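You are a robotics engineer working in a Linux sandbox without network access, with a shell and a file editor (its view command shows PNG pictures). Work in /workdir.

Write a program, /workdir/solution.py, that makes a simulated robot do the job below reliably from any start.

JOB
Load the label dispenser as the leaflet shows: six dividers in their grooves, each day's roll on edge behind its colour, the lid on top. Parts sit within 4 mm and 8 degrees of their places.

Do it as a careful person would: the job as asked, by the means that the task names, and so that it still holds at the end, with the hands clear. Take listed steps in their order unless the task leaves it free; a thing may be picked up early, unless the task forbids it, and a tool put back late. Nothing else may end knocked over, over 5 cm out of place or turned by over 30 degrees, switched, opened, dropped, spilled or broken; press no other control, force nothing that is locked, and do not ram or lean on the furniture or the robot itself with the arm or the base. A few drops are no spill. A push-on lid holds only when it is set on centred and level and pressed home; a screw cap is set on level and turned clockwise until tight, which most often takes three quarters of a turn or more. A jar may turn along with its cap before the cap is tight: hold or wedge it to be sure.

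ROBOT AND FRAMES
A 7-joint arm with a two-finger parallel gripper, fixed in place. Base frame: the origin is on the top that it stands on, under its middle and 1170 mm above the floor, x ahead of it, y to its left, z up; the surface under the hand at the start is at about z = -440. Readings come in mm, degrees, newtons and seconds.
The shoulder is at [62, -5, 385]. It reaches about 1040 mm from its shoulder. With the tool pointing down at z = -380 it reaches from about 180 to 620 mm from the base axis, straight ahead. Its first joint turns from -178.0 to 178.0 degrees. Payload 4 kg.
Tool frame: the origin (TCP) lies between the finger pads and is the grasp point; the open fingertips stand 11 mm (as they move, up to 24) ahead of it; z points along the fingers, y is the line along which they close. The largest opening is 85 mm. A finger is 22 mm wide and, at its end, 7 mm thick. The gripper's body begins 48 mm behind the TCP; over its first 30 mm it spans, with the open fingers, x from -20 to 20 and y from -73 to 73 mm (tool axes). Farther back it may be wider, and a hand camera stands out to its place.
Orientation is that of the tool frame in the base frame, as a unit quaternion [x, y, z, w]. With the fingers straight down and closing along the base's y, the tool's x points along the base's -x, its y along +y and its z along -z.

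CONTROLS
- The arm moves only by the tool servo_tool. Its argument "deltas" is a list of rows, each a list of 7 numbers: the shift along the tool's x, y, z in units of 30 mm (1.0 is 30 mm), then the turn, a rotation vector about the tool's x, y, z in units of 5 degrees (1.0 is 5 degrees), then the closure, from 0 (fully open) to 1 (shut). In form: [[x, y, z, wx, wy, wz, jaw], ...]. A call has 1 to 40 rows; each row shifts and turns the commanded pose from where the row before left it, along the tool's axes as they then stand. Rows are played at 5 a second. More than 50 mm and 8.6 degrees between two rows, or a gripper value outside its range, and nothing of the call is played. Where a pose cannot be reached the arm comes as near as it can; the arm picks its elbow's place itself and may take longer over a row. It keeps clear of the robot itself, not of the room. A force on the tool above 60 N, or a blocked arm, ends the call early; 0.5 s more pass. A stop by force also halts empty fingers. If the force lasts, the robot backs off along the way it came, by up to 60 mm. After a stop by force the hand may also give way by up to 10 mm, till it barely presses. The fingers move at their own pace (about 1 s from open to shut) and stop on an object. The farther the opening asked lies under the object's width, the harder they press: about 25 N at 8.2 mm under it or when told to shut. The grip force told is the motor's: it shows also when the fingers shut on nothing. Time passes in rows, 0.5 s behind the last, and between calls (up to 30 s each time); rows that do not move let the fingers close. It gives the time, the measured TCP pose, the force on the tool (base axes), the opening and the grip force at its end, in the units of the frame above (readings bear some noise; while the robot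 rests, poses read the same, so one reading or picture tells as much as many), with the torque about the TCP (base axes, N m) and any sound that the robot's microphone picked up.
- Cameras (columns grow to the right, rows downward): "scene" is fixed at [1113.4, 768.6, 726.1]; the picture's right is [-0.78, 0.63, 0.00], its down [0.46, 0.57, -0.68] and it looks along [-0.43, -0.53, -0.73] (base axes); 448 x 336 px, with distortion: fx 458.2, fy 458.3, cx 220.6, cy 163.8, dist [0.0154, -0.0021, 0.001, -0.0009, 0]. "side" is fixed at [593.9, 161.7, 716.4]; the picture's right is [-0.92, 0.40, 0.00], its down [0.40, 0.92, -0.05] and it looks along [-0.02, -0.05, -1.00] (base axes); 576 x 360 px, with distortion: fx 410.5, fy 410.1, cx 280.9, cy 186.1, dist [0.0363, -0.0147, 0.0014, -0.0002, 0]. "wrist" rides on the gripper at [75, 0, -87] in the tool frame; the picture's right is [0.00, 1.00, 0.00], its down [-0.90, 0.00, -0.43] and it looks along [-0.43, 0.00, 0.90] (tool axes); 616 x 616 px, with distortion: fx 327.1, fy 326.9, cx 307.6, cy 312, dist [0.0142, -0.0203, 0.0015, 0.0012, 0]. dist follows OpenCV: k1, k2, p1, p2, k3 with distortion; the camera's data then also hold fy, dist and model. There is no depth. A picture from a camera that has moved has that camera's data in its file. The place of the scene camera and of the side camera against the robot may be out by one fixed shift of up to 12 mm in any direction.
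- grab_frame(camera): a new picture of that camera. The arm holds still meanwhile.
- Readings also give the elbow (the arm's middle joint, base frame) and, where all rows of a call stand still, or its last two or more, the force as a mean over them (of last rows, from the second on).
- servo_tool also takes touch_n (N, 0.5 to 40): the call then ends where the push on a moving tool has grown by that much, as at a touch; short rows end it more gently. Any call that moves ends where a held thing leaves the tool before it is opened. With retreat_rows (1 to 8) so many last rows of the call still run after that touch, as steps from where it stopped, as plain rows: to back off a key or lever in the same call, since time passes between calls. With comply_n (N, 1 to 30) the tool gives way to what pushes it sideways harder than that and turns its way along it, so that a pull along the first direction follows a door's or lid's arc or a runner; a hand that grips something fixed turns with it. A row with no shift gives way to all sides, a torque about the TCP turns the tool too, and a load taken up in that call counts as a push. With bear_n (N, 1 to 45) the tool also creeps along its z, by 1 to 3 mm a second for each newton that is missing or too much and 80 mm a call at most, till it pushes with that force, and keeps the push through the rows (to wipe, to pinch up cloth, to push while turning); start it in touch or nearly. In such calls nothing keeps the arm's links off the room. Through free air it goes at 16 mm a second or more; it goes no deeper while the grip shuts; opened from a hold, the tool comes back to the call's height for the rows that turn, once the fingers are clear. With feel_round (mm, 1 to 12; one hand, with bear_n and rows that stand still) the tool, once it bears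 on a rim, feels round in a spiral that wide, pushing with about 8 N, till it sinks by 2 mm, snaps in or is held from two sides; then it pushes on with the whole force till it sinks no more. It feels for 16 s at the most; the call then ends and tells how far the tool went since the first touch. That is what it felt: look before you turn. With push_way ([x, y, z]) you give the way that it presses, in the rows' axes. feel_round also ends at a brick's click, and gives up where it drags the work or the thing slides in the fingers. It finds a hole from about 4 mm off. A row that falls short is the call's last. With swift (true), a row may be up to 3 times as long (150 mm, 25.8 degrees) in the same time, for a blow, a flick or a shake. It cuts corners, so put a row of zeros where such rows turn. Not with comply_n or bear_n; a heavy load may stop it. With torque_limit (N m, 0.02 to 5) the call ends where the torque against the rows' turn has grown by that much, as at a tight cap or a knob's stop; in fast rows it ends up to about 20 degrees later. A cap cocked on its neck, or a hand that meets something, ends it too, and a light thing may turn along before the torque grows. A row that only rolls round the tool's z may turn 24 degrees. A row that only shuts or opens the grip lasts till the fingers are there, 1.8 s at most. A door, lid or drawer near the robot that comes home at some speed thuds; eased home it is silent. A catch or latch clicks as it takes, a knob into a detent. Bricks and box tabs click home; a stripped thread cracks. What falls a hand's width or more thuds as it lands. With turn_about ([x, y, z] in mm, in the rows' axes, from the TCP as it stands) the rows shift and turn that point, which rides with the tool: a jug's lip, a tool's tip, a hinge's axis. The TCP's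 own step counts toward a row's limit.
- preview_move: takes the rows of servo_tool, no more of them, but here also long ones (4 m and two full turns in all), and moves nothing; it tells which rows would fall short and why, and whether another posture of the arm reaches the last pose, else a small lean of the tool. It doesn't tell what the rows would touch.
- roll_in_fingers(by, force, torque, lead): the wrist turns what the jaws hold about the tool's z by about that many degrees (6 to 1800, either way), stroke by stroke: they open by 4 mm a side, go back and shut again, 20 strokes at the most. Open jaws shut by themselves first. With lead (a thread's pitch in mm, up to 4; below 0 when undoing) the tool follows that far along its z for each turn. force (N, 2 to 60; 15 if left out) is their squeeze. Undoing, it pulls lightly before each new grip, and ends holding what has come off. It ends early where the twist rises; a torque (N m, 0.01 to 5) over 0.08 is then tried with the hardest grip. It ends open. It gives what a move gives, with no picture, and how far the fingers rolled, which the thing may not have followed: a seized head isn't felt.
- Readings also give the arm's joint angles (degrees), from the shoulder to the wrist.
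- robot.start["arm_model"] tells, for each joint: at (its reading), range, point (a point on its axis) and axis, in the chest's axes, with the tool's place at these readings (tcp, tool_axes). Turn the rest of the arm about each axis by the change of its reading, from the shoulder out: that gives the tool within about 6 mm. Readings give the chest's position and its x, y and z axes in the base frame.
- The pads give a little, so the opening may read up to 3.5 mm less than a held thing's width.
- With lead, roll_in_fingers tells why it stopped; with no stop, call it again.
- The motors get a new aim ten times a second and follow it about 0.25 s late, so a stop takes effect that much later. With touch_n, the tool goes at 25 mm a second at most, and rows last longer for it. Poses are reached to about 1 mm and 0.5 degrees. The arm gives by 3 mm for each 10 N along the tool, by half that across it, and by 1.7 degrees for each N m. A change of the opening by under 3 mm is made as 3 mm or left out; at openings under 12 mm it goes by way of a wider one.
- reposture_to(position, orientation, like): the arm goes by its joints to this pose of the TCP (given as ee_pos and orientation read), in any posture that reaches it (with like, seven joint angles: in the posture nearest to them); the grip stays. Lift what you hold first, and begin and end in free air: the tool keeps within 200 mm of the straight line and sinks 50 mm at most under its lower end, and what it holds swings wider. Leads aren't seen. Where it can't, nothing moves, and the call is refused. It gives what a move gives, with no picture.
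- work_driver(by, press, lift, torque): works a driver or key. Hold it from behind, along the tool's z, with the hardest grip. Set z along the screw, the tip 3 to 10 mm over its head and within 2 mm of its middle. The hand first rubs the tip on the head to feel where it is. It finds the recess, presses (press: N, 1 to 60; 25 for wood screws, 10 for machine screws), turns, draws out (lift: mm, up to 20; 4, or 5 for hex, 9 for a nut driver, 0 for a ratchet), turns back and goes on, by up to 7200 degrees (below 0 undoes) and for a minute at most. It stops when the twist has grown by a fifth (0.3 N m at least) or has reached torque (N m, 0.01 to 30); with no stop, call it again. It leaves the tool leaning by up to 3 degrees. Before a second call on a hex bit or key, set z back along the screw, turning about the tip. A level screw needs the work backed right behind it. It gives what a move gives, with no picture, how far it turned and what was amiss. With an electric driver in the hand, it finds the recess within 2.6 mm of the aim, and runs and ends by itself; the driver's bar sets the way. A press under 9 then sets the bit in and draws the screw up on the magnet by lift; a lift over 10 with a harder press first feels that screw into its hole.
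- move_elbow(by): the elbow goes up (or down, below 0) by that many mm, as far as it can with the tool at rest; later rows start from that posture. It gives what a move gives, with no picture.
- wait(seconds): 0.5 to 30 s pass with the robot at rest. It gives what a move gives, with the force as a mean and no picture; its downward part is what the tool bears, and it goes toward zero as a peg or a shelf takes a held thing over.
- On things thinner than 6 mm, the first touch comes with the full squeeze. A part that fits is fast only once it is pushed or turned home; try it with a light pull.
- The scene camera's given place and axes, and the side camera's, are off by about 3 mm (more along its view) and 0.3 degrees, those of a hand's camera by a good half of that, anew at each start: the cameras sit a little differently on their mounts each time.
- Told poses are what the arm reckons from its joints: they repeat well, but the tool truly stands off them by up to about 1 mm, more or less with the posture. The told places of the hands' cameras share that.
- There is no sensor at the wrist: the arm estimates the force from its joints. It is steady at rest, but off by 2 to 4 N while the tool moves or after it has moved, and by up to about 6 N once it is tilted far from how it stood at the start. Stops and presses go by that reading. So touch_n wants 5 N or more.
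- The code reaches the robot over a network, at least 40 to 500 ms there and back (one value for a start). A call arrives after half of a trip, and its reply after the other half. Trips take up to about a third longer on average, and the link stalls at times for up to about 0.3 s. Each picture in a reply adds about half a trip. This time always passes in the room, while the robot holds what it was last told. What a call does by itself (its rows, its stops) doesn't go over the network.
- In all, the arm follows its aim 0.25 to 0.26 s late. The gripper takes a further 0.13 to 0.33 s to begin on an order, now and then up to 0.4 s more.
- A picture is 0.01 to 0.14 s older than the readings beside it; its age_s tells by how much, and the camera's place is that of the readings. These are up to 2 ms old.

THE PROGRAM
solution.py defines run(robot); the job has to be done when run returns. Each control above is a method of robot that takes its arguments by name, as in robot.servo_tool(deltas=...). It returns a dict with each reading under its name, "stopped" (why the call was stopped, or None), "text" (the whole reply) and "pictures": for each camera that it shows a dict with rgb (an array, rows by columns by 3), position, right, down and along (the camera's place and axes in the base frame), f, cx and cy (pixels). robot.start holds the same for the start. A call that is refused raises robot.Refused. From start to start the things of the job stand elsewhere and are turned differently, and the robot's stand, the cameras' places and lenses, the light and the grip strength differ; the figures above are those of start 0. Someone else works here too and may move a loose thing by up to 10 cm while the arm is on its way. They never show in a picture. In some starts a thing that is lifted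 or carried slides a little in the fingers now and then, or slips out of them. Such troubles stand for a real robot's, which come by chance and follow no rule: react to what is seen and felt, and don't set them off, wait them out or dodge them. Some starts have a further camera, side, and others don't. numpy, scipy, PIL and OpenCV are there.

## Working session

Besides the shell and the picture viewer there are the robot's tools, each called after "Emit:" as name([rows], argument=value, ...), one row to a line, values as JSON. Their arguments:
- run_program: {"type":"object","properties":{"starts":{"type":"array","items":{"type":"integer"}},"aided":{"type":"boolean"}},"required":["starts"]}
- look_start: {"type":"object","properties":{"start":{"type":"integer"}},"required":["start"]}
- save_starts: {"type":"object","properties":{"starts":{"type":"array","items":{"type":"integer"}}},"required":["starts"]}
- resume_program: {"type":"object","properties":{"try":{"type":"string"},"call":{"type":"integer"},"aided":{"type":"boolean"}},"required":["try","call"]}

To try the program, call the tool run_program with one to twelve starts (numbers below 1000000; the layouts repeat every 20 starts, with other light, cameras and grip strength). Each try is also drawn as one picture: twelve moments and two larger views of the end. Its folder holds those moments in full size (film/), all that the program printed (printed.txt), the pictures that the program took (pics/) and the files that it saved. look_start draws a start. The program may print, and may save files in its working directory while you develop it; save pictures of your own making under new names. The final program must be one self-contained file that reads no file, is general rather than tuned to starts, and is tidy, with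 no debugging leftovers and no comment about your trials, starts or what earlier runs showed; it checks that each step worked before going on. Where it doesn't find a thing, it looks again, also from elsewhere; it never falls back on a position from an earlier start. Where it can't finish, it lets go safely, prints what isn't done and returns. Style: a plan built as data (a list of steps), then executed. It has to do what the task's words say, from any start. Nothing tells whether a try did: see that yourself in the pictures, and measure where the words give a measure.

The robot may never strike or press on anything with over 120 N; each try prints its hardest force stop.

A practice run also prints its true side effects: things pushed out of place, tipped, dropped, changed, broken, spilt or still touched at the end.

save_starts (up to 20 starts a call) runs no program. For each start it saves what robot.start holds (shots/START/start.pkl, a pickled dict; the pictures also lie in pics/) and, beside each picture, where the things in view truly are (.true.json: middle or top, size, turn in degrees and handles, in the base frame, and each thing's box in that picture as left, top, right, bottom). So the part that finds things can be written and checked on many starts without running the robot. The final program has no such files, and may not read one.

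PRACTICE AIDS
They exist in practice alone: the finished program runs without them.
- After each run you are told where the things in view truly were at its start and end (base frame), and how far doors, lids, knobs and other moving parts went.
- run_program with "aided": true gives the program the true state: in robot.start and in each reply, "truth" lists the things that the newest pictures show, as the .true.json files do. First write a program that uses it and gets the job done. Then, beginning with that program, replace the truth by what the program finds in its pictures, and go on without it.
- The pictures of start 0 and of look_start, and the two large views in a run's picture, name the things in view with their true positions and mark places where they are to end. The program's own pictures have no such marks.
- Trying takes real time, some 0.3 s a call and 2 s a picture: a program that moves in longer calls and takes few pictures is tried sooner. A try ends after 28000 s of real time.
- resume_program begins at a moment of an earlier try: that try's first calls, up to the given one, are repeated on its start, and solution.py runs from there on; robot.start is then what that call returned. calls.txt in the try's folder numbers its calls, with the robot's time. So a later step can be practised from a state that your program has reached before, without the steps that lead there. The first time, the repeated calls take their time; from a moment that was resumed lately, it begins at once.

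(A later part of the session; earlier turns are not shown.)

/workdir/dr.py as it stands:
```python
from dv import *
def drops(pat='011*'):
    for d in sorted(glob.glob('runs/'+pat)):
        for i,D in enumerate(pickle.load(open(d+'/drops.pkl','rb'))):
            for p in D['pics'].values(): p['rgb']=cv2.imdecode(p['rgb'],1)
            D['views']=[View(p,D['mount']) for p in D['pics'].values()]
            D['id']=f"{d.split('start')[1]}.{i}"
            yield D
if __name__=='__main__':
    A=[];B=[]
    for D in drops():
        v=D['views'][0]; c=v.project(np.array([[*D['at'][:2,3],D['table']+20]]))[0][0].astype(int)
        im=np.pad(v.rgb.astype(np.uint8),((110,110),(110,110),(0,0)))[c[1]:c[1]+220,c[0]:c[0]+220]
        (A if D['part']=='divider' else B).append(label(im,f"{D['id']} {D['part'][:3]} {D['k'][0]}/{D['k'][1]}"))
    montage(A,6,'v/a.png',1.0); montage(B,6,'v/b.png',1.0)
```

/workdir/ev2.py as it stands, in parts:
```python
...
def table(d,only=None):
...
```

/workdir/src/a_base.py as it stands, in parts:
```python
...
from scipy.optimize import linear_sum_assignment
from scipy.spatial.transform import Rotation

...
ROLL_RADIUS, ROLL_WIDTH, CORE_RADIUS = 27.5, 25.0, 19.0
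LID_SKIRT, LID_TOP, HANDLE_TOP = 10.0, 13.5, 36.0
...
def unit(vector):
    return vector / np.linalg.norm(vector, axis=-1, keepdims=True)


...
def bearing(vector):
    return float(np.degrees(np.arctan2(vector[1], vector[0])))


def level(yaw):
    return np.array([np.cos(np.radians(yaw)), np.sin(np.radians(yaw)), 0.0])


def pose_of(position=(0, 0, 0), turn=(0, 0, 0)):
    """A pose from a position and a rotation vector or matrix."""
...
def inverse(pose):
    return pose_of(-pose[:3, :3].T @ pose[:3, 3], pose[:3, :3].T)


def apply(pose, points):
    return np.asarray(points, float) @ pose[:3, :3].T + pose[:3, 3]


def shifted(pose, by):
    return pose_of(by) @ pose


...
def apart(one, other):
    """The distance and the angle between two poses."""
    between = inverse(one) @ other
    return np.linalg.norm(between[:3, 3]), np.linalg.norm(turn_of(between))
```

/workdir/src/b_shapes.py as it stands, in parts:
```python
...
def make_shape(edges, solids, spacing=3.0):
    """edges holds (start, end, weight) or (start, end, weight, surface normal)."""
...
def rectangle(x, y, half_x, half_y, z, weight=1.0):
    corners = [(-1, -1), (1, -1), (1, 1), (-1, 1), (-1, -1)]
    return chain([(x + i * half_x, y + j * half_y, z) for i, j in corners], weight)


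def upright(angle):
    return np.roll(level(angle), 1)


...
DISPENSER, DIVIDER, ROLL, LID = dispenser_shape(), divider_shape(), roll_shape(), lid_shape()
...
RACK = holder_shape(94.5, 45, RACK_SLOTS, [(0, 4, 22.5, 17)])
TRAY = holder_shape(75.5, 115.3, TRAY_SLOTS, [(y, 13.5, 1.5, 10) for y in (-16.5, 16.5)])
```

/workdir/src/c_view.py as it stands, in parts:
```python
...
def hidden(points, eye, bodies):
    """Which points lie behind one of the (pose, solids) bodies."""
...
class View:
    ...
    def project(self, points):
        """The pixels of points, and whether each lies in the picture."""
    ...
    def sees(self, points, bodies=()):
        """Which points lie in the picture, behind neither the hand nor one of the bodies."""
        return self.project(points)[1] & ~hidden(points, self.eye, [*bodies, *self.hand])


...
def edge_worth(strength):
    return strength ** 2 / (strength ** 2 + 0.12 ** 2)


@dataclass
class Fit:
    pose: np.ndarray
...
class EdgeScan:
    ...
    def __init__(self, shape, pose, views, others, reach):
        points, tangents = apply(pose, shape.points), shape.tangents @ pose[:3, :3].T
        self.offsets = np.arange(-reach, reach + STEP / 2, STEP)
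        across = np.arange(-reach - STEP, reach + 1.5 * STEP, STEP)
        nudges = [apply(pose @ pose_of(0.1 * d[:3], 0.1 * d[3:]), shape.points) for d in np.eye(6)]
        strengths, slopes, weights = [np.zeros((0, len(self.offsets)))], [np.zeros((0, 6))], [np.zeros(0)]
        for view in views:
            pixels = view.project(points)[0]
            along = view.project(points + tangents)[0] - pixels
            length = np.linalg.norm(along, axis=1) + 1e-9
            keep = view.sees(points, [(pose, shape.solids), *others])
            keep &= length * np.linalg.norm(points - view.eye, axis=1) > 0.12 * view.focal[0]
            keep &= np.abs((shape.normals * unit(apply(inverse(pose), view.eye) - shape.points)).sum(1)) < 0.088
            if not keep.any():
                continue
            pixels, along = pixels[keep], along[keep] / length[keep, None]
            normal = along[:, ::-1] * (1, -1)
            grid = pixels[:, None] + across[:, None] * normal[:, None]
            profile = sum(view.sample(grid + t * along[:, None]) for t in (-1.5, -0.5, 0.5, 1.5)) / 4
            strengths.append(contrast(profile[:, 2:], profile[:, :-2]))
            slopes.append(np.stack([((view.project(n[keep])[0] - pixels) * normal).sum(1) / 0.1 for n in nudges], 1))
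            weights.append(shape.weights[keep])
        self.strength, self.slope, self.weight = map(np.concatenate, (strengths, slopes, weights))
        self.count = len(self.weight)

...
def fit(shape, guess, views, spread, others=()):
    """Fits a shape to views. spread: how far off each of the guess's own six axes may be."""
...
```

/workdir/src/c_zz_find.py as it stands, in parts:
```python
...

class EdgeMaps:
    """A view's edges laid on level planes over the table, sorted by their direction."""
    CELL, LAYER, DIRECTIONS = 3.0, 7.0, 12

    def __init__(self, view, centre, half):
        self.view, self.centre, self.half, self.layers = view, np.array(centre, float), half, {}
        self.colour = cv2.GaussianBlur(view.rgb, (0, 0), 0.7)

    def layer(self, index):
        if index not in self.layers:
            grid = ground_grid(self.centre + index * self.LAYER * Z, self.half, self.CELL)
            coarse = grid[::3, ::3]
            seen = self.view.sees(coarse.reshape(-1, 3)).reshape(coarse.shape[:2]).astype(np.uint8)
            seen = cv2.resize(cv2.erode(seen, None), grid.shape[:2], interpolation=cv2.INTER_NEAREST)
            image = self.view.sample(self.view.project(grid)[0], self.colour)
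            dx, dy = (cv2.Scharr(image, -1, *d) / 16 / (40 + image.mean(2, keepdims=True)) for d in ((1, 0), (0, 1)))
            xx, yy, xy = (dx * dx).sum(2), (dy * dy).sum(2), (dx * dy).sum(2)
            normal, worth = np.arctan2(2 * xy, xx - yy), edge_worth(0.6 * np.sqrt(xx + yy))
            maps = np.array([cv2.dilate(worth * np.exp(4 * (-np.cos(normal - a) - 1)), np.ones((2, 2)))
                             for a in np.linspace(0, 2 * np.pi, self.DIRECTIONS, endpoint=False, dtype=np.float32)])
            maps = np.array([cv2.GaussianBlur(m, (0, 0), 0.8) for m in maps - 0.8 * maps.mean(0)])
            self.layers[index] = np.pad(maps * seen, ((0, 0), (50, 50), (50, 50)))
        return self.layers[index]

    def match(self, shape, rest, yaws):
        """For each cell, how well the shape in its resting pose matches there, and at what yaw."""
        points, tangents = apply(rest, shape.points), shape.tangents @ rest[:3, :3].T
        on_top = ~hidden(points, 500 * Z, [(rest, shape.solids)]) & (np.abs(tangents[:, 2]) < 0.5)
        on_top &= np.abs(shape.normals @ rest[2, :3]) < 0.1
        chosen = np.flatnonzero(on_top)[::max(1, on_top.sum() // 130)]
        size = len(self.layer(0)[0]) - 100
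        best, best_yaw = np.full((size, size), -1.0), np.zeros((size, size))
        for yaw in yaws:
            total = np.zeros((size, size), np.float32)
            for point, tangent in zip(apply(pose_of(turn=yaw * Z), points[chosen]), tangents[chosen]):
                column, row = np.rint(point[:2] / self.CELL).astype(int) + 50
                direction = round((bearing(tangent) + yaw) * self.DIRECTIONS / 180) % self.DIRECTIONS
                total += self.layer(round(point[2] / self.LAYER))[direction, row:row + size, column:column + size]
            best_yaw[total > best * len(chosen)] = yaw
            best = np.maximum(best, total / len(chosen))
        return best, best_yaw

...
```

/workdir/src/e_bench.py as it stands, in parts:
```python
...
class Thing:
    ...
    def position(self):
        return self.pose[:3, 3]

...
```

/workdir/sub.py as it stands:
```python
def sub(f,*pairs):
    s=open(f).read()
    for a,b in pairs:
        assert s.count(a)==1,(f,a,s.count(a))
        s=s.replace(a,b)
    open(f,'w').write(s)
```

View /workdir/v/a.png

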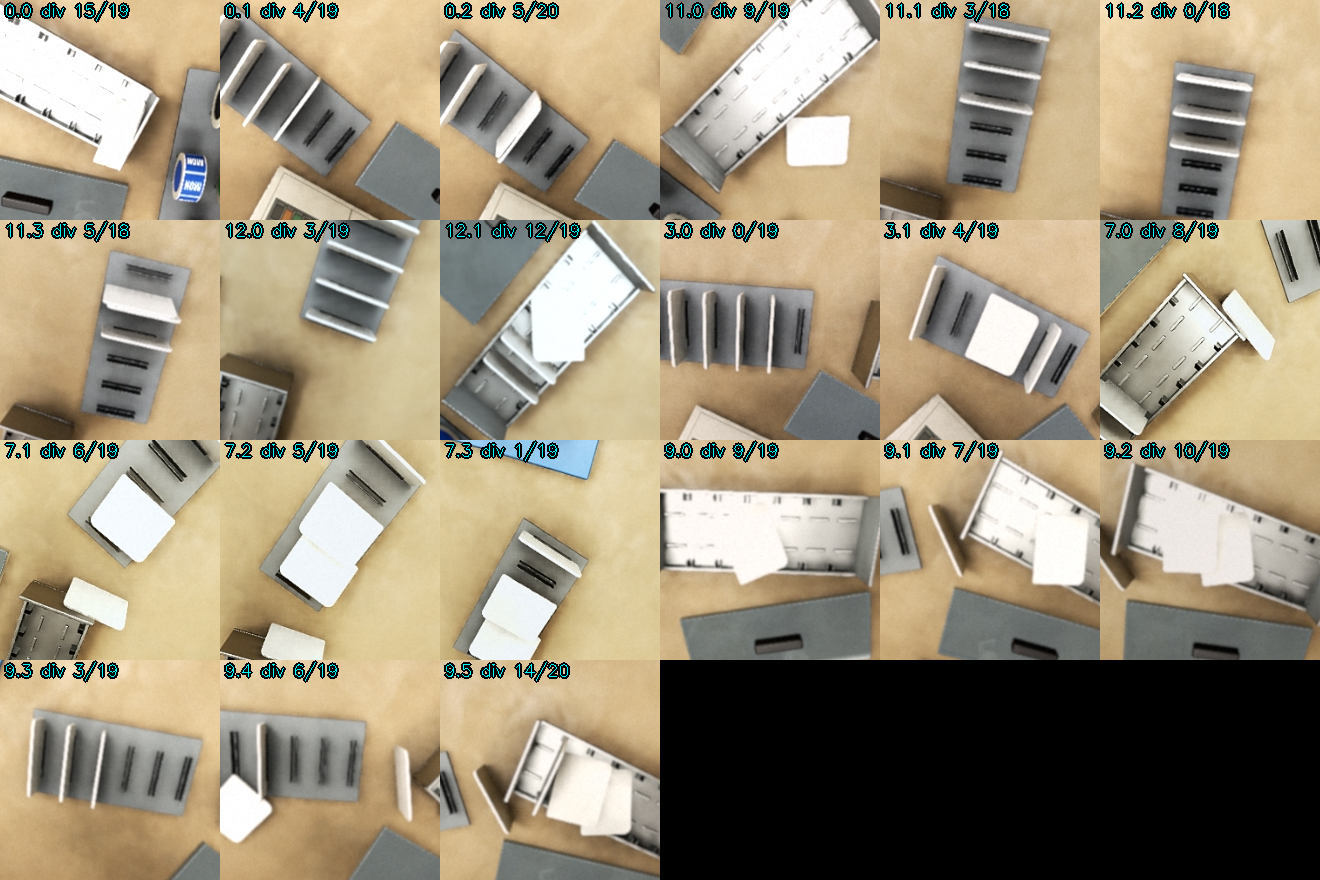

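View /workdir/v/b.png

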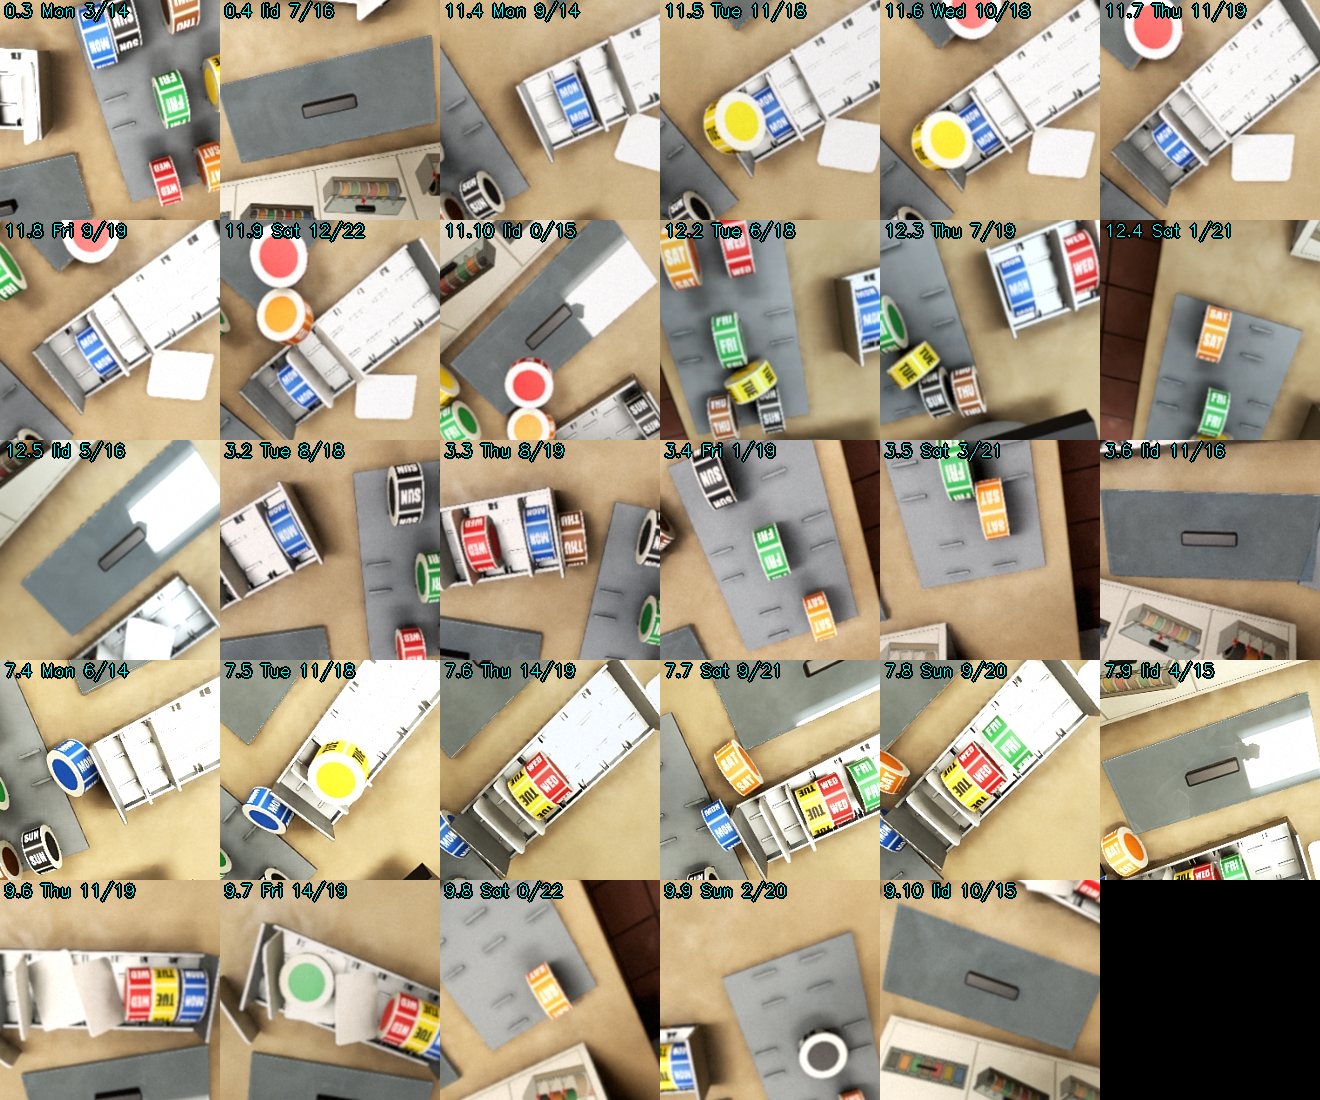

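```bash
cd /workdir && cat > src/c_zzz_fallen.py <<'E'
# ---------------------------------------------------------------------------- finding what has fallen

def tilts(step, most=90):
    """Turns that lean z all round by up to an angle, about step degrees apart."""
    rings = [(tilt, max(1, round(360 * np.sin(np.radians(tilt)) / step))) for tilt in np.arange(0, most + 1, step)]
    return [pose_of(turn=tilt * level(360 * k / count)) for tilt, count in rings for k in range(count)]


def outside(points, bodies):
    """How far each point lies outside the (pose, solids) bodies; below 0 if it lies in one."""
    distance = np.full(len(points), 1e3)
    for pose, solids in bodies:
        local = apply(inverse(pose), points)
        for normals, low, high in solids:
            along = local @ normals.T
            distance = np.minimum(distance, np.maximum(low - along, along - high).max(1))
    return distance


def direction_index(along):
    return np.rint(np.arctan2(along[..., 1], along[..., 0]) * 12 / np.pi).astype(int) % 12


def unexplained_edges(view, things):
    """A picture's edges, sorted by their direction, without those of the given things."""
    maps = directed_edges(cv2.GaussianBlur(view.rgb, (0, 0), 0.7), 1.2)
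    explained = np.zeros_like(maps)
    bodies = [(thing.pose, thing.shape.solids) for thing in things]
    for thing in things:
        points, tangents = apply(thing.pose, thing.shape.points), thing.shape.tangents @ thing.pose[:3, :3].T
        shown = view.sees(points, bodies) & on_outline(thing.shape, thing.pose, view)
        pixels = view.project(points[shown])[0]
        index = direction_index(view.project(points[shown] + tangents[shown])[0] - pixels)
        for turn in (-1, 0, 1):
            explained[(index + turn) % 12, np.rint(pixels[:, 1]).astype(int), np.rint(pixels[:, 0]).astype(int)] = 1
    maps *= 1 - 0.85 * np.array([cv2.dilate(m, np.ones((5, 5))) for m in explained])
    maps = np.array([cv2.GaussianBlur(cv2.dilate(m, np.ones((3, 3))), (0, 0), 1.2) for m in maps])
    return maps - 0.8 * maps.mean(0)


class EdgeVolume:
    """How well several views bear out an unexplained edge, by its direction and its place over the table."""
    DIRECTIONS = np.array([tilt[:3, 2] for tilt in tilts(22.5)])
    HEIGHT = 120

    def __init__(self, views, things, centre, half, cell):
        self.cell, self.corner = cell, centre - (half, half, 0)
        sides = np.arange(0, 2 * half, cell)
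        grid = self.corner + np.stack(np.meshgrid(sides, sides, np.arange(0, self.HEIGHT, cell), indexing="ij"), -1)
        points = grid.reshape(-1, 3)
        bodies = [(thing.pose, thing.shape.solids) for thing in things if np.abs(thing.position - centre).max() < half + 130]
        total = np.zeros((len(self.DIRECTIONS), len(points)), np.float32)
        for view in views:
            maps, seen = unexplained_edges(view, things), view.sees(points, bodies)
            pixels = view.project(points[seen])[0]
            slopes = np.stack([view.project(points[seen] + axis)[0] - pixels for axis in (X, Y, Z)], -1).astype(np.float32)
            columns, rows = np.rint(pixels).astype(int).T
            total[:, ~seen] += 0.1
            for k, direction in enumerate(self.DIRECTIONS.astype(np.float32)):
                total[k, seen] += maps[direction_index(slopes @ direction), rows, columns]
        total[:, outside(points, bodies) < -1.5] = -len(views)
        self.worth = (total * 200 / len(views)).astype(np.int16).reshape(-1, *grid.shape[:3])

    def samples(self, shape, pose):
        """The cell and the direction of each of a shape's points."""
        directions = np.abs(shape.tangents @ pose[:3, :3].T @ self.DIRECTIONS.T).argmax(1)
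        return np.rint(apply(pose, shape.points) / self.cell).astype(int), directions

    def candidates(self, shape, turns, count):
        """The poses, each turned in one of the given ways, at which a shape matches best."""
        size, found = np.array(self.worth.shape[1:]), []
        for turn in turns:
            cells, directions = self.samples(shape, turn)
            shown = np.flatnonzero(~hidden(apply(turn, shape.points), 500 * Z, [(turn, shape.solids)]))
            low = cells.min(0)
            span = np.minimum(size - (cells.max(0) - low), (999, 999, 75 // self.cell))
            total = np.zeros(np.maximum(span, 1).astype(int), np.int16)
            for (i, j, k), direction in zip(cells[shown] - low, directions[shown]):
                total += self.worth[direction, i:i + total.shape[0], j:j + total.shape[1], k:k + total.shape[2]]
            best = np.unravel_index(total.argmax(), total.shape)
            found.append((total[best] / 200 / len(shown), shifted(turn, self.corner + self.cell * (best - low))))
        chosen = []
        for score, pose in sorted(found, key=lambda pair: -pair[0]):
            points = apply(pose, shape.points)
            if all(np.linalg.norm(points[:, None] - apply(other, shape.points), axis=2).min(1).max() > 9 for _, other in chosen):
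                chosen.append((score, pose))
                if len(chosen) == count:
                    break
        return chosen


FLAT = pose_of(turn=90 * Y)
DIVIDER_SKETCH = make_shape([(side * 37 * Y - 24 * Z, side * 37 * Y + 24 * Z, 1) for side in (-1, 1)]
                            + [(side * 29.5 * Z - 32 * Y, side * 29.5 * Z + 32 * Y, 1) for side in (-1, 1)], [], 7)
ROLL_SKETCH = make_shape([((x, *(r * upright(a))[1:]), (x, *(r * upright(a + 20))[1:]), 1)
                          for x, r in itertools.product((-12.5, 12.5), (ROLL_RADIUS + 0.4, CORE_RADIUS)) for a in range(0, 360, 20)],
                         ROLL.solids, 99)
E
python - <<'E'
from sub import sub
sub('src/c_zz_find.py',
('''class EdgeMaps:
''','''def directed_edges(image, gain):
    """Twelve maps of how much each pixel looks like an edge, one for each direction."""
    dx, dy = (cv2.Scharr(image, -1, *d) / 16 / (40 + image.mean(2, keepdims=True)) for d in ((1, 0), (0, 1)))
    xx, yy, xy = (dx * dx).sum(2), (dy * dy).sum(2), (dx * dy).sum(2)
    normal, worth = np.arctan2(2 * xy, xx - yy), edge_worth(gain * np.sqrt(xx + yy))
    return np.array([worth * np.exp(4 * (-np.cos(normal - a) - 1))
                     for a in np.linspace(0, 2 * np.pi, 12, endpoint=False, dtype=np.float32)])


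def direction_index(along):
    """Which of these maps holds the edges that run along a vector."""
    return np.rint(np.arctan2(along[..., 1], along[..., 0]) * 12 / np.pi).astype(int) % 12


class EdgeMaps:
'''),
('CELL, LAYER, DIRECTIONS = 3.0, 7.0, 12','CELL, LAYER = 3.0, 7.0'),
('''            dx, dy = (cv2.Scharr(image, -1, *d) / 16 / (40 + image.mean(2, keepdims=True)) for d in ((1, 0), (0, 1)))
            xx, yy, xy = (dx * dx).sum(2), (dy * dy).sum(2), (dx * dy).sum(2)
            normal, worth = np.arctan2(2 * xy, xx - yy), edge_worth(0.6 * np.sqrt(xx + yy))
            maps = np.array([cv2.dilate(worth * np.exp(4 * (-np.cos(normal - a) - 1)), np.ones((2, 2)))
                             for a in np.linspace(0, 2 * np.pi, self.DIRECTIONS, endpoint=False, dtype=np.float32)])
''','''            maps = np.array([cv2.dilate(m, np.ones((2, 2))) for m in directed_edges(image, 0.6)])
'''),
('''            for point, tangent in zip(apply(pose_of(turn=yaw * Z), points[chosen]), tangents[chosen]):
                column, row = np.rint(point[:2] / self.CELL).astype(int) + 50
                direction = round((bearing(tangent) + yaw) * self.DIRECTIONS / 180) % self.DIRECTIONS
''','''            turn = pose_of(turn=yaw * Z)
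            for point, direction in zip(apply(turn, points[chosen]), direction_index(apply(turn, tangents[chosen]))):
                column, row = np.rint(point[:2] / self.CELL).astype(int) + 50
'''))
sub('src/c_zzz_fallen.py',('''def direction_index(along):
    return np.rint(np.arctan2(along[..., 1], along[..., 0]) * 12 / np.pi).astype(int) % 12


''',''))
sub('src/c_view.py',('''@dataclass
class Fit:''','''def on_outline(shape, pose, view):
    """Which of a shape's points make an edge in a view: on a rounded side, only those seen grazing."""
    return np.abs((shape.normals * unit(apply(inverse(pose), view.eye) - shape.points)).sum(1)) < 0.088


@dataclass
class Fit:'''),
('''            keep &= np.abs((shape.normals * unit(apply(inverse(pose), view.eye) - shape.points)).sum(1)) < 0.088
''','''            keep &= on_outline(shape, pose, view)
'''))
E
cat > q4.py <<'E'
from dr import *
import sys,time
SH={'dispenser':DISPENSER,'rack':RACK,'tray':TRAY,'lid':LID,'divider':DIVIDER}
def things_of(D): return [Thing(n,SH.get(n,ROLL),p) for n,p in D['known']]
def truths(D):
    T={}
    for tr in D['truth']:
        for t in tr: T[(t['name'],tuple(t['centre']))]=t
    key='divider' if D['part']=='divider' else 'dispenser lid' if D['part']=='lid' else D['part'].split()[0].lower()+' label roll'
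    return [t for t in T.values() if t['name']==key and not any(n==D['part'] and np.linalg.norm(p[:3,3]-t['centre'])<3 for n,p in D['known'])]
if __name__=='__main__':
  for D in drops():
    if D['part']=='lid' or (len(sys.argv)>1 and D['id'] not in sys.argv[1:]): continue
    th=things_of(D); T=truths(D); t0=time.time()
    c=np.array([*D['at'][:2,3],D['table']])
    vol=EdgeVolume(D['views'],th,c,130,3); t1=time.time()
    div=D['part']=='divider'
    turns=[t@pose_of(turn=s*Z)@FLAT for t in tilts(9) for s in (range(0,180,9) if div else [0])]
    C=vol.candidates(DIVIDER_SKETCH if div else ROLL_SKETCH,turns,12); t2=time.time()
    err=lambda p:min([np.linalg.norm(p[:3,3]-t['centre']) for t in T],default=999)
    print(D['id'],D['part'][:3],len(T),'off',[int(np.linalg.norm((t['centre']-c)[:2])) for t in T],f'{t1-t0:.0f}s {t2-t1:.0f}s',' '.join(f'{s:.2f}/{err(p):.0f}' for s,p in C[:8]),flush=True)
E
timeout 560 python q4.py
```

```text
0.0 div 1 off [20] 8s 5s 0.26/1 0.24/14 0.23/135 0.23/4 0.23/5 0.23/128 0.23/106 0.23/7
0.1 div 2 off [299, 35] 7s 5s 0.44/127 0.44/106 0.43/119 0.42/2 0.40/118 0.40/135 0.39/95 0.39/109
0.2 div 3 off [303, 37, 37] 7s 5s 0.44/125 0.44/125 0.39/129 0.38/106 0.38/101 0.38/126 0.38/126 0.37/110
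0.3 Mon 1 off [75] 8s 0s 0.31/3 0.25/8 0.24/210 0.22/211 0.22/5 0.20/204 0.20/200 0.20/207
11.0 div 1 off [70] 8s 5s 0.66/1 0.59/2 0.55/2 0.46/8 0.45/8 0.43/5 0.43/9 0.40/11
11.1 div 3 off [243, 265, 13] 6s 5s 0.41/3 0.40/7 0.39/4 0.32/7 0.32/18 0.32/28 0.31/8 0.31/11
11.2 div 4 off [288, 308, 32, 0] 5s 5s 0.44/10 0.43/7 0.41/2 0.40/7 0.39/16 0.37/7 0.36/8 0.36/10
11.3 div 5 off [253, 265, 28, 42, 45] 6s 5s 0.40/132 0.40/8 0.39/6 0.39/4 0.36/2 0.36/5 0.34/7 0.34/135
11.4 Mon 1 off [28] 8s 0s 0.36/2 0.25/156 0.25/4 0.24/6 0.23/6 0.23/7 0.22/152 0.22/152
11.5 Tue 1 off [34] 8s 0s 0.40/3 0.37/1 0.34/3 0.33/3 0.32/5 0.30/2 0.29/8 0.29/5
11.6 Wed 1 off [101] 8s 0s 0.52/2 0.44/135 0.42/133 0.40/5 0.39/3 0.39/4 0.39/2 0.38/5
11.7 Thu 1 off [236] 7s 0s 0.49/333 0.42/336 0.39/330 0.38/336 0.37/334 0.37/333 0.36/335 0.35/337
11.8 Fri 1 off [128] 7s 0s 0.53/100 0.42/98 0.39/97 0.38/99 0.38/101 0.36/100 0.33/94 0.32/101
11.9 Sat 1 off [50] 7s 0s 0.52/59 0.46/3 0.42/57 0.41/61 0.38/59 0.38/2 0.37/61 0.36/55
12.0 div 1 off [15] 7s 5s 0.42/3 0.35/115 0.34/108 0.32/10 0.32/109 0.32/9 0.31/113 0.31/113
12.1 div 2 off [193, 10] 7s 5s 0.42/1 0.36/3 0.34/7 0.33/10 0.33/10 0.32/54 0.32/13 0.32/61
12.2 Tue 1 off [58] 8s 0s 0.46/1 0.30/5 0.27/6 0.25/25 0.25/8 0.24/4 0.23/119 0.22/87
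12.3 Thu 1 off [71] 8s 0s 0.42/70 0.35/4 0.33/74 0.29/23 0.29/47 0.28/4 0.26/8 0.25/41
12.4 Sat 1 off [2] 7s 0s 0.44/3 0.34/4 0.31/4 0.27/112 0.26/110 0.26/5 0.25/114 0.24/6
3.0 div 1 off [0] 7s 5s 0.45/2 0.40/140 0.39/138 0.38/18 0.38/8 0.37/13 0.37/143 0.37/7
3.1 div 2 off [60, 13] 7s 5s 0.68/1 0.54/1 0.53/4 0.52/3 0.50/5 0.49/2 0.47/2 0.47/6
3.2 Tue 2 off [2600, 2781] 9s 0s 0.24/2676 0.24/2682 0.23/2685 0.22/2670 0.21/2692 0.20/2694 0.19/2672 0.18/2676
3.3 Thu 1 off [28] 9s 0s 0.36/2 0.27/7 0.26/4 0.26/4 0.25/26 0.23/8 0.23/13 0.22/21
3.4 Fri 1 off [0] 8s 0s 0.43/3 0.38/9 0.33/130 0.32/3 0.31/7 0.29/88 0.29/11 0.28/130
3.5 Sat 1 off [43] 8s 0s 0.46/3 0.29/5 0.28/7 0.27/49 0.27/8 0.27/9 0.26/161 0.25/153
7.0 div 1 off [44] 7s 5s 0.44/2 0.39/6 0.32/6 0.28/6 0.26/5 0.25/9 0.25/10 0.25/10
7.1 div 2 off [60, 38] 7s 5s 0.59/2 0.41/1 0.40/7 0.40/6 0.39/7 0.37/5 0.37/3 0.37/3
7.2 div 3 off [124, 24, 26] 6s 5s 0.45/4 0.42/4 0.41/2 0.38/8 0.38/2 0.37/12 0.37/8 0.37/12
7.3 div 4 off [230, 132, 80, 0] 5s 5s 0.42/1 0.42/2 0.37/3 0.37/3 0.36/5 0.36/86 0.36/1 0.35/9
7.4 Mon 1 off [41] 8s 0s 0.42/2 0.35/1 0.29/4 0.26/6 0.26/4 0.23/132 0.23/126 0.22/10
7.5 Tue 1 off [8] 8s 0s 0.42/2 0.38/103 0.31/6 0.30/3 0.30/6 0.27/105 0.26/5 0.25/7
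7.6 Thu 1 off [769] 7s 0s 0.30/1072 0.26/1060 0.25/1073 0.24/1089 0.23/1087 0.22/1078 0.21/1081 0.21/1119
7.7 Sat 1 off [34] 7s 0s 0.36/3 0.34/3 0.31/111 0.27/5 0.26/67 0.25/92 0.24/6 0.24/12
7.8 Sun 2 off [1539, 2228] 8s 0s 0.36/1811 0.35/1809 0.33/1712 0.25/1816 0.25/1810 0.25/1818 0.24/1795 0.24/1774
9.0 div 1 off [21] 8s 5s 0.33/66 0.33/2 0.30/74 0.28/57 0.28/3 0.28/68 0.28/58 0.28/85
9.1 div 2 off [78, 46] 8s 5s 0.44/3 0.41/4 0.39/3 0.36/5 0.36/2 0.35/4 0.35/5 0.35/4
9.2 div 3 off [16, 111, 26] 7s 5s 0.40/4 0.31/6 0.31/96 0.30/4 0.30/58 0.30/61 0.29/57 0.29/67
9.3 div 4 off [270, 143, 239, 12] 5s 5s 0.49/2 0.37/18 0.36/4 0.35/7 0.34/5 0.34/16 0.33/13 0.33/16
9.4 div 5 off [210, 82, 178, 72, 123] 6s 5s 0.49/3 0.42/3 0.38/1 0.34/5 0.34/7 0.32/16 0.32/9 0.32/5
9.5 div 6 off [75, 67, 40, 220, 266, 1] 5s 5s 0.45/1 0.38/1 0.38/5 0.36/2 0.34/4 0.34/6 0.34/2 0.33/10
9.6 Thu 1 off [2068] 7s 0s 0.31/2202 0.25/2207 0.23/2190 0.23/2210 0.23/2190 0.22/2295 0.22/2181 0.22/2195
9.7 Fri 1 off [27] 7s 0s 0.52/3 0.39/5 0.37/5 0.37/4 0.35/4 0.34/4 0.34/5 0.34/5
9.8 Sat 1 off [1] 6s 0s 0.39/1 0.31/4 0.29/79 0.27/5 0.27/109 0.26/9 0.26/7 0.26/3
9.9 Sun 1 off [94] 6s 0s 0.57/2 0.43/3 0.41/5 0.40/4 0.38/6 0.37/6 0.37/4 0.36/3
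```

```bash
cd /workdir && cat >> src/c_zzz_fallen.py <<'E'
LID_SKETCH = make_shape(rectangle(0, 0, 118.3, 45.7, LID_TOP) + rectangle(0, 0, 29.5, 6.2, HANDLE_TOP - 0.8), [], 14)


def nearness(shape, pose, things, table):
    """Points on a shape and on the things round it, and how far each is from the other party."""
    own = apply(pose, shape.points)
    near = [thing for thing in things if outside(thing.position[None], [(pose, shape.solids)])[0] < 160]
    theirs = np.vstack([np.zeros((0, 3))] + [apply(thing.pose, thing.shape.points) for thing in near])
    gaps = np.minimum(own[:, 2] - table, outside(own, [(thing.pose, thing.shape.solids) for thing in near]))
    return np.vstack([own, theirs]), np.concatenate([gaps, outside(theirs, [(pose, shape.solids)])])


def rests(shape, pose, things, table):
    """Whether a part at this pose would be borne by what it touches."""
    points, gaps = nearness(shape, pose, things, table)
    touching = points[gaps < 3] - pose[:3, 3]
    return len(touching) > 0 and min((touching @ level(a)).max() for a in range(0, 360, 15)) > -6
E
cat > q5.py <<'E'
from q4 import *
out={}; prev={}
for D in drops():
    run=D['id'].split('.')[0]
    th=things_of(D); T=truths(D); t0=time.time()
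    allT=[t for tr in D['truth'] for t in tr]
    extra=[t for t in prev.get(run,[]) if any(np.linalg.norm(t.position-x['centre'])<3.5 for x in allT)]
    T=[t for t in T if not any(np.linalg.norm(e.position-t['centre'])<3.5 and e.name==D['part'] for e in extra)]
    th+=extra
    c=np.array([*D['at'][:2,3],D['table']])
    kind={'divider':0,'lid':2}.get(D['part'],1)
    vol=EdgeVolume(D['views'],th,c,[130,130,230][kind],[3,3,5][kind])
    turns=[[t@pose_of(turn=s*Z)@FLAT for t in tilts(9) for s in range(0,180,9)],[t@FLAT for t in tilts(9)],[t@pose_of(turn=s*Z) for t in tilts(6,36) for s in range(0,180,4)]][kind]
    sk,sh=[(DIVIDER_SKETCH,DIVIDER),(ROLL_SKETCH,ROLL),(LID_SKETCH,LID)][kind]
    C=vol.candidates(sk,turns,10)
    bodies=[(t.pose,t.shape.solids) for t in th]
    R=[]
    for s,p in C:
        for flip in ([0,180] if kind==0 else [0]):
            f=fit(sh,p@pose_of(turn=flip*X),D['views'],(2,2,2,0 if kind==1 else 3,3,3),bodies)
            cells,dirs=vol.samples(sk,shifted(f.pose,-vol.corner)); cells=np.clip(cells,0,np.array(vol.worth.shape[1:])-1)
            ctr=apply(f.pose,18*Z*(kind==2))
            e=min([np.linalg.norm(ctr-t['centre']) for t in T],default=999)
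            R.append(dict(s0=s,s=vol.worth[(dirs,*cells.T)].mean()/200,merit=f.merit,n=f.count,pose=f.pose,err=e,rest=rests(sh,f.pose,th,D['table']),pen=nearness(sh,f.pose,th,D['table'])[1].min(),flip=flip))
    out[D['id']]=dict(R=R,things=[(t.name,t.pose) for t in th],T=T)
    good=[r for r in R if r['err']<3]
    if good: prev.setdefault(run,[]).append(Thing(D['part'],sh,max(good,key=lambda r:r['merit'])['pose']))
    R.sort(key=lambda r:-r['merit']-r['s0'])
    print(D['id'],D['part'][:3],len(T),f'{time.time()-t0:.0f}s',' '.join(f"{r['s0']:.2f},{r['merit']:.2f},{'R' if r['rest'] else '-'},{r['pen']:.0f}/{r['err']:.0f}" for r in R[:6]),flush=True)
    pickle.dump(out,open('v/cands.pkl','wb'))
E
timeout 1500 python q5.py > v/q5.txt 2>&1; cat v/q5.txt
```

```text
0.0 div 1 14s 0.26,0.63,R,-1/2 0.23,0.65,R,-1/2 0.26,0.56,R,-1/2 0.23,0.56,R,-1/2 0.23,0.55,R,-1/1 0.23,0.51,R,-1/3
0.1 div 1 12s 0.42,0.76,R,-1/0 0.42,0.69,R,-0/0 0.39,0.45,-,1/104 0.39,0.45,-,-1/110 0.39,0.44,-,1/104 0.43,0.39,-,-9/121
0.2 div 1 13s 0.44,0.40,-,-4/132 0.44,0.40,-,-2/132 0.39,0.44,-,3/136 0.44,0.38,-,-5/132 0.39,0.43,-,4/136 0.44,0.38,-,-8/132
0.3 Mon 1 10s 0.31,0.80,R,-0/1 0.22,0.80,R,-0/1 0.25,0.64,-,1/4 0.19,0.45,R,-1/5 0.24,0.33,-,17/213 0.20,0.32,-,23/204
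Traceback (most recent call last):
  File "/workdir/q5.py", line 15, in <module>
    C=vol.candidates(sk,turns,10)
  File "src/c_zzz_fallen.py", line 75, in candidates
    total += self.worth[direction, i:i + total.shape[0], j:j + total.shape[1], k:k + total.shape[2]]
ValueError: non-broadcastable output operand with shape (52,51,1) doesn't match the broadcast shape (52,51,0)
```

```bash
cd /workdir && python - <<'E'
s=open('src/c_zzz_fallen.py').read()
a=s.index('    def samples(self'); b=s.index('FLAT = ')
s=s[:a]+'''    def candidates(self, sketch, turns):
        """Yields poses, each turned in one of the given ways, at which a sketch matches; the best come first."""
        size = np.array(self.worth.shape[1:])
        best, best_turn = np.zeros(size, np.float32), np.zeros(size, int)
        for number, turn in enumerate(turns):
            points = apply(turn, sketch.points)
            cells = np.rint(points / self.cell).astype(int)
            directions = np.abs(apply(turn, sketch.tangents) @ self.DIRECTIONS.T).argmax(1)
            shown = np.flatnonzero(~hidden(points, 500 * Z, [(turn, sketch.solids)]))
            low = np.maximum(-cells.min(0), 0)
            high = np.maximum(size - cells.max(0), low)

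            def window(cell):
                return tuple(map(slice, low + cell, high + cell))

            total = np.zeros(high - low, np.int16)
            for k in shown:
                total += self.worth[directions[k]][window(cells[k])]
            better = total > best[window(0)] * len(shown)
            best[window(0)][better], best_turn[window(0)][better] = total[better] / len(shown), number
        given = []
        for cell in zip(*np.unravel_index(np.argsort(-best, axis=None)[:1500], size)):
            pose = shifted(turns[best_turn[cell]], self.corner + self.cell * np.array(cell))
            points = apply(pose, sketch.points)
            if all(cdist(points, other).min(1).max() > 3 * self.cell for other in given):
                given.append(points)
                self.last = best[cell] / 200
                yield pose


'''+s[b:]
s=s.replace('def rests(shape, pose, things, table):','def rests(shape, pose, things, table, slack):').replace('points[gaps < 3]','points[gaps < slack]').replace('> -6','> -2 * slack')
open('src/c_zzz_fallen.py','w').write(s)
from sub import sub
sub('src/a_base.py',('from scipy.spatial.transform','from scipy.spatial.distance import cdist\nfrom scipy.spatial.transform'))
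sub('q5.py',("C=vol.candidates(sk,turns,10)","C=list(itertools.islice(((vol.last,p) for p in vol.candidates(sk,turns) if rests(sh,p,th,D['table'],6)),10))"),
("            cells,dirs=vol.samples(sk,shifted(f.pose,-vol.corner)); cells=np.clip(cells,0,np.array(vol.worth.shape[1:])-1)\n",""),
("s=vol.worth[(dirs,*cells.T)].mean()/200,",""),("th,D['table']),pen","th,D['table'],3),pen"))
E
nohup python q5.py > v/q5.txt 2>&1 &
sleep 575; cat v/q5.txt
```

```text
0.0 div 1 15s 0.26,0.63,R,-1/2 0.22,0.65,R,-1/2 0.26,0.56,R,-1/2 0.23,0.55,R,-1/1 0.22,0.56,R,-1/2 0.23,0.51,R,-1/3
0.1 div 1 15s 0.42,0.76,R,-1/0 0.42,0.69,R,-0/0 0.37,0.57,R,-0/2 0.37,0.50,R,-1/6 0.39,0.45,-,1/104 0.39,0.45,-,-1/110
0.2 div 1 15s 0.35,0.46,-,-0/113 0.37,0.42,-,-0/129 0.35,0.43,-,-0/114 0.37,0.41,R,-1/130 0.34,0.43,-,-1/114 0.34,0.42,-,-0/113
0.3 Mon 1 10s 0.31,0.80,R,-0/1 0.29,0.80,R,-0/1 0.23,0.80,R,-0/1 0.25,0.64,-,1/4 0.21,0.68,R,-2/2 0.22,0.59,-,-0/5
0.4 lid 1 11s 0.52,0.74,R,0/1 0.44,0.74,R,0/1 0.43,0.74,R,0/1 0.35,0.74,R,0/1 0.38,0.57,R,1/8 0.39,0.56,R,0/16
11.0 div 1 16s 0.66,0.80,R,-0/2 0.56,0.80,R,-0/2 0.66,0.69,R,1/2 0.54,0.80,R,-0/2 0.44,0.81,R,-0/2 0.54,0.69,R,1/2
11.1 div 2 15s 0.41,0.68,R,-1/2 0.40,0.68,R,-1/2 0.39,0.68,R,-1/2 0.41,0.63,R,-1/2 0.39,0.64,R,-1/2 0.40,0.63,R,-1/2
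11.2 div 2 14s 0.42,0.67,R,-1/1 0.42,0.62,R,-1/1 0.37,0.66,R,-1/1 0.37,0.62,R,-1/1 0.36,0.58,R,-1/1 0.41,0.51,R,-2/4
11.3 div 2 15s 0.40,0.58,R,-1/130 0.38,0.57,R,-1/3 0.40,0.53,R,-1/129 0.38,0.55,R,-1/3 0.34,0.58,R,-1/130 0.34,0.56,R,-1/130
11.4 Mon 1 10s 0.37,0.74,R,0/1 0.27,0.74,R,-0/3 0.28,0.74,R,-0/3 0.28,0.73,R,0/3 0.31,0.63,-,1/7 0.28,0.57,R,0/7
11.5 Tue 1 10s 0.40,0.64,-,1/2 0.36,0.64,-,1/2 0.32,0.64,-,1/2 0.32,0.64,-,1/2 0.30,0.64,-,1/2 0.28,0.64,-,1/2
11.6 Wed 1 10s 0.52,0.75,R,1/2 0.44,0.74,R,1/2 0.40,0.75,R,2/2 0.39,0.76,R,1/2 0.36,0.75,R,1/2 0.37,0.74,R,1/2
11.7 Thu 1 10s 0.26,0.70,R,-1/232 0.22,0.71,R,-1/232 0.21,0.71,R,-1/233 0.21,0.63,R,-1/232 0.21,0.38,R,1/233 0.24,0.33,R,-0/235
11.8 Fri 1 9s 0.25,0.72,R,-1/129 0.19,0.68,R,-1/128 0.23,0.41,R,2/124 0.20,0.24,-,-1/164 0.21,0.22,R,-1/157 0.20,0.21,R,-1/86
11.9 Sat 1 9s 0.52,0.78,R,1/58 0.46,0.74,R,0/2 0.42,0.76,R,1/58 0.41,0.76,R,1/58 0.41,0.75,R,0/2 0.39,0.77,R,1/58
11.10 lid 1 10s 0.45,0.56,R,1/2 0.40,0.56,R,1/2 0.39,0.56,R,1/2 0.32,0.56,R,1/2 0.34,0.42,R,1/12 0.32,0.42,R,0/11
12.0 div 1 15s 0.42,0.62,R,-1/1 0.42,0.57,R,-1/1 0.37,0.62,R,-1/1 0.35,0.62,R,-1/1 0.35,0.60,R,-1/1 0.37,0.57,R,-1/1
12.1 div 1 15s 0.42,0.57,R,-1/1 0.42,0.54,R,-1/1 0.36,0.55,R,-1/3 0.36,0.53,R,-1/2 0.32,0.54,R,-1/2 0.32,0.53,R,-1/3
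12.2 Tue 1 9s 0.46,0.54,R,-0/1 0.39,0.54,R,-1/1 0.32,0.54,R,-1/1 0.27,0.54,R,-0/1 0.27,0.52,R,0/1 0.26,0.53,R,-0/1
12.3 Thu 1 9s 0.35,0.68,R,-0/2 0.32,0.69,R,-0/2 0.27,0.69,R,0/2 0.25,0.69,R,-0/2 0.25,0.61,R,1/0 0.27,0.55,R,-3/6
12.4 Sat 1 9s 0.44,0.69,R,-0/1 0.34,0.70,R,-0/1 0.28,0.69,R,-0/1 0.32,0.52,R,2/2 0.31,0.47,R,-7/8 0.32,0.46,R,-4/6
12.5 lid 1 11s 0.51,0.59,R,1/2 0.42,0.60,R,1/2 0.40,0.59,R,1/2 0.32,0.60,R,1/2 0.39,0.43,R,1/11 0.37,0.44,R,1/10
3.0 div 1 14s 0.45,0.73,R,-1/1 0.38,0.73,R,-1/1 0.45,0.66,R,-1/1 0.36,0.60,R,-1/3 0.38,0.58,R,-1/4 0.35,0.60,R,-1/4
3.1 div 1 14s 0.64,0.83,R,1/1 0.64,0.75,R,1/1 0.53,0.83,R,1/1 0.53,0.81,R,1/1 0.51,0.82,R,1/1 0.49,0.82,R,1/1
3.2 Tue 2 11s 0.22,0.23,R,-3/2666 0.22,0.20,R,-1/2689 0.24,0.17,R,-2/2676 0.24,0.18,-,3/2682 0.23,0.17,R,-0/2683 0.22,0.17,R,1/2679
3.3 Thu 1 10s 0.36,0.81,R,1/1 0.29,0.82,R,1/1 0.26,0.82,R,1/1 0.26,0.82,R,1/1 0.25,0.80,R,1/1 0.33,0.60,R,-1/6
3.4 Fri 1 10s 0.43,0.76,R,1/2 0.38,0.75,R,0/2 0.32,0.76,R,1/2 0.32,0.52,R,-6/9 0.32,0.34,-,3/102 0.32,0.32,-,4/92
3.5 Sat 1 9s 0.43,0.68,R,1/2 0.31,0.68,R,0/2 0.29,0.67,R,1/2 0.28,0.66,R,0/2 0.28,0.28,-,4/63 0.28,0.28,R,1/25
3.6 lid 1 12s 0.38,0.64,R,1/1 0.38,0.63,R,1/1 0.32,0.63,R,1/1 0.32,0.47,R,1/11 0.30,0.47,R,1/13 0.28,0.47,R,1/13
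7.0 div 1 16s 0.44,0.67,R,-1/2 0.44,0.60,R,-1/2 0.39,0.64,R,-1/2 0.39,0.61,R,-1/2 0.32,0.66,R,-1/2 0.30,0.65,R,-1/2
7.1 div 1 16s 0.41,0.84,R,1/2 0.40,0.85,R,1/2 0.38,0.85,R,1/2 0.38,0.84,R,1/2 0.37,0.84,R,1/2 0.36,0.85,R,1/2
7.2 div 2 15s 0.42,0.69,R,0/2 0.41,0.69,R,1/2 0.38,0.69,R,1/2 0.37,0.70,R,0/2 0.36,0.69,R,0/2 0.36,0.69,R,1/2
7.3 div 2 15s 0.42,0.68,R,-1/1 0.42,0.64,R,-1/1 0.35,0.61,R,-1/3 0.35,0.58,R,-1/3 0.32,0.59,R,-1/6 0.32,0.57,R,-1/6
7.4 Mon 1 10s 0.42,0.90,R,1/1 0.34,0.90,R,1/1 0.33,0.90,R,1/0 0.28,0.90,R,1/1 0.24,0.90,R,1/1 0.25,0.88,R,0/1
7.5 Tue 1 10s 0.42,0.78,R,-3/2 0.33,0.78,R,-3/2 0.32,0.77,R,-3/2 0.30,0.79,R,-2/2 0.29,0.79,R,-2/2 0.30,0.78,R,-2/2
7.6 Thu 1 9s 0.30,0.82,R,0/1074 0.25,0.82,R,0/1074 0.24,0.47,R,-12/1091 0.26,0.44,R,-1/1063 0.23,0.36,R,-7/1111 0.21,0.31,R,1/1116
7.7 Sat 1 9s 0.35,0.91,R,0/66 0.36,0.84,R,0/2 0.34,0.85,R,0/1 0.26,0.90,R,0/66 0.31,0.79,R,-0/111 0.26,0.84,R,0/2
7.8 Sun 2 9s 0.33,0.84,R,0/1712 0.26,0.67,R,-9/1694 0.23,0.59,R,-12/1698 0.21,0.59,R,-12/1698 0.23,0.48,R,-2/1768 0.21,0.49,R,-11/1730
7.9 lid 1 10s 0.47,0.80,R,-0/1 0.47,0.80,R,-0/1 0.42,0.81,R,-0/1 0.35,0.81,R,-0/1 0.30,0.81,R,0/1 0.34,0.60,R,0/11
9.0 div 1 15s 0.33,0.43,R,2/2 0.33,0.42,R,2/2 0.32,0.43,R,2/2 0.30,0.42,R,-6/73 0.31,0.38,R,-8/75 0.31,0.37,R,-6/75
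9.1 div 1 14s 0.44,0.53,R,1/2 0.44,0.49,R,1/2 0.36,0.56,R,1/2 0.32,0.54,R,1/2 0.36,0.49,R,1/2 0.30,0.54,R,1/2
9.2 div 2 15s 0.29,0.49,R,0/75 0.29,0.47,R,0/72 0.29,0.47,R,0/74 0.29,0.44,R,0/70 0.29,0.44,R,-3/72 0.29,0.42,R,-7/72
9.3 div 3 13s 0.49,0.68,R,-1/1 0.49,0.61,R,-1/1 0.40,0.53,R,-1/6 0.38,0.52,R,-1/5 0.39,0.52,R,-1/2 0.35,0.55,R,-1/4
9.4 div 3 13s 0.29,0.53,R,-1/78 0.27,0.53,-,3/4 0.32,0.48,R,0/6 0.32,0.47,R,1/4 0.29,0.49,R,-1/78 0.29,0.45,R,-1/13
9.5 div 4 14s 0.38,0.55,R,0/2 0.38,0.49,R,1/1 0.35,0.50,R,0/3 0.35,0.49,R,2/1 0.35,0.49,R,-1/4 0.36,0.44,-,1/2
9.6 Thu 1 9s 0.31,0.52,R,-8/2201 0.25,0.52,R,-5/2206 0.22,0.38,-,-1/2194 0.21,0.34,-,-1/2194 0.23,0.32,R,-12/2210 0.22,0.33,R,-2/2193
9.7 Fri 1 9s 0.28,0.60,-,5/2 0.31,0.56,R,-10/107 0.31,0.48,-,5/4 0.28,0.38,-,7/7 0.26,0.39,-,5/8 0.28,0.32,-,4/14
9.8 Sat 1 8s 0.39,0.62,R,0/1 0.32,0.63,R,0/1 0.31,0.61,R,0/1 0.30,0.41,R,-4/6 0.27,0.37,R,-3/5 0.28,0.33,R,-4/10
```

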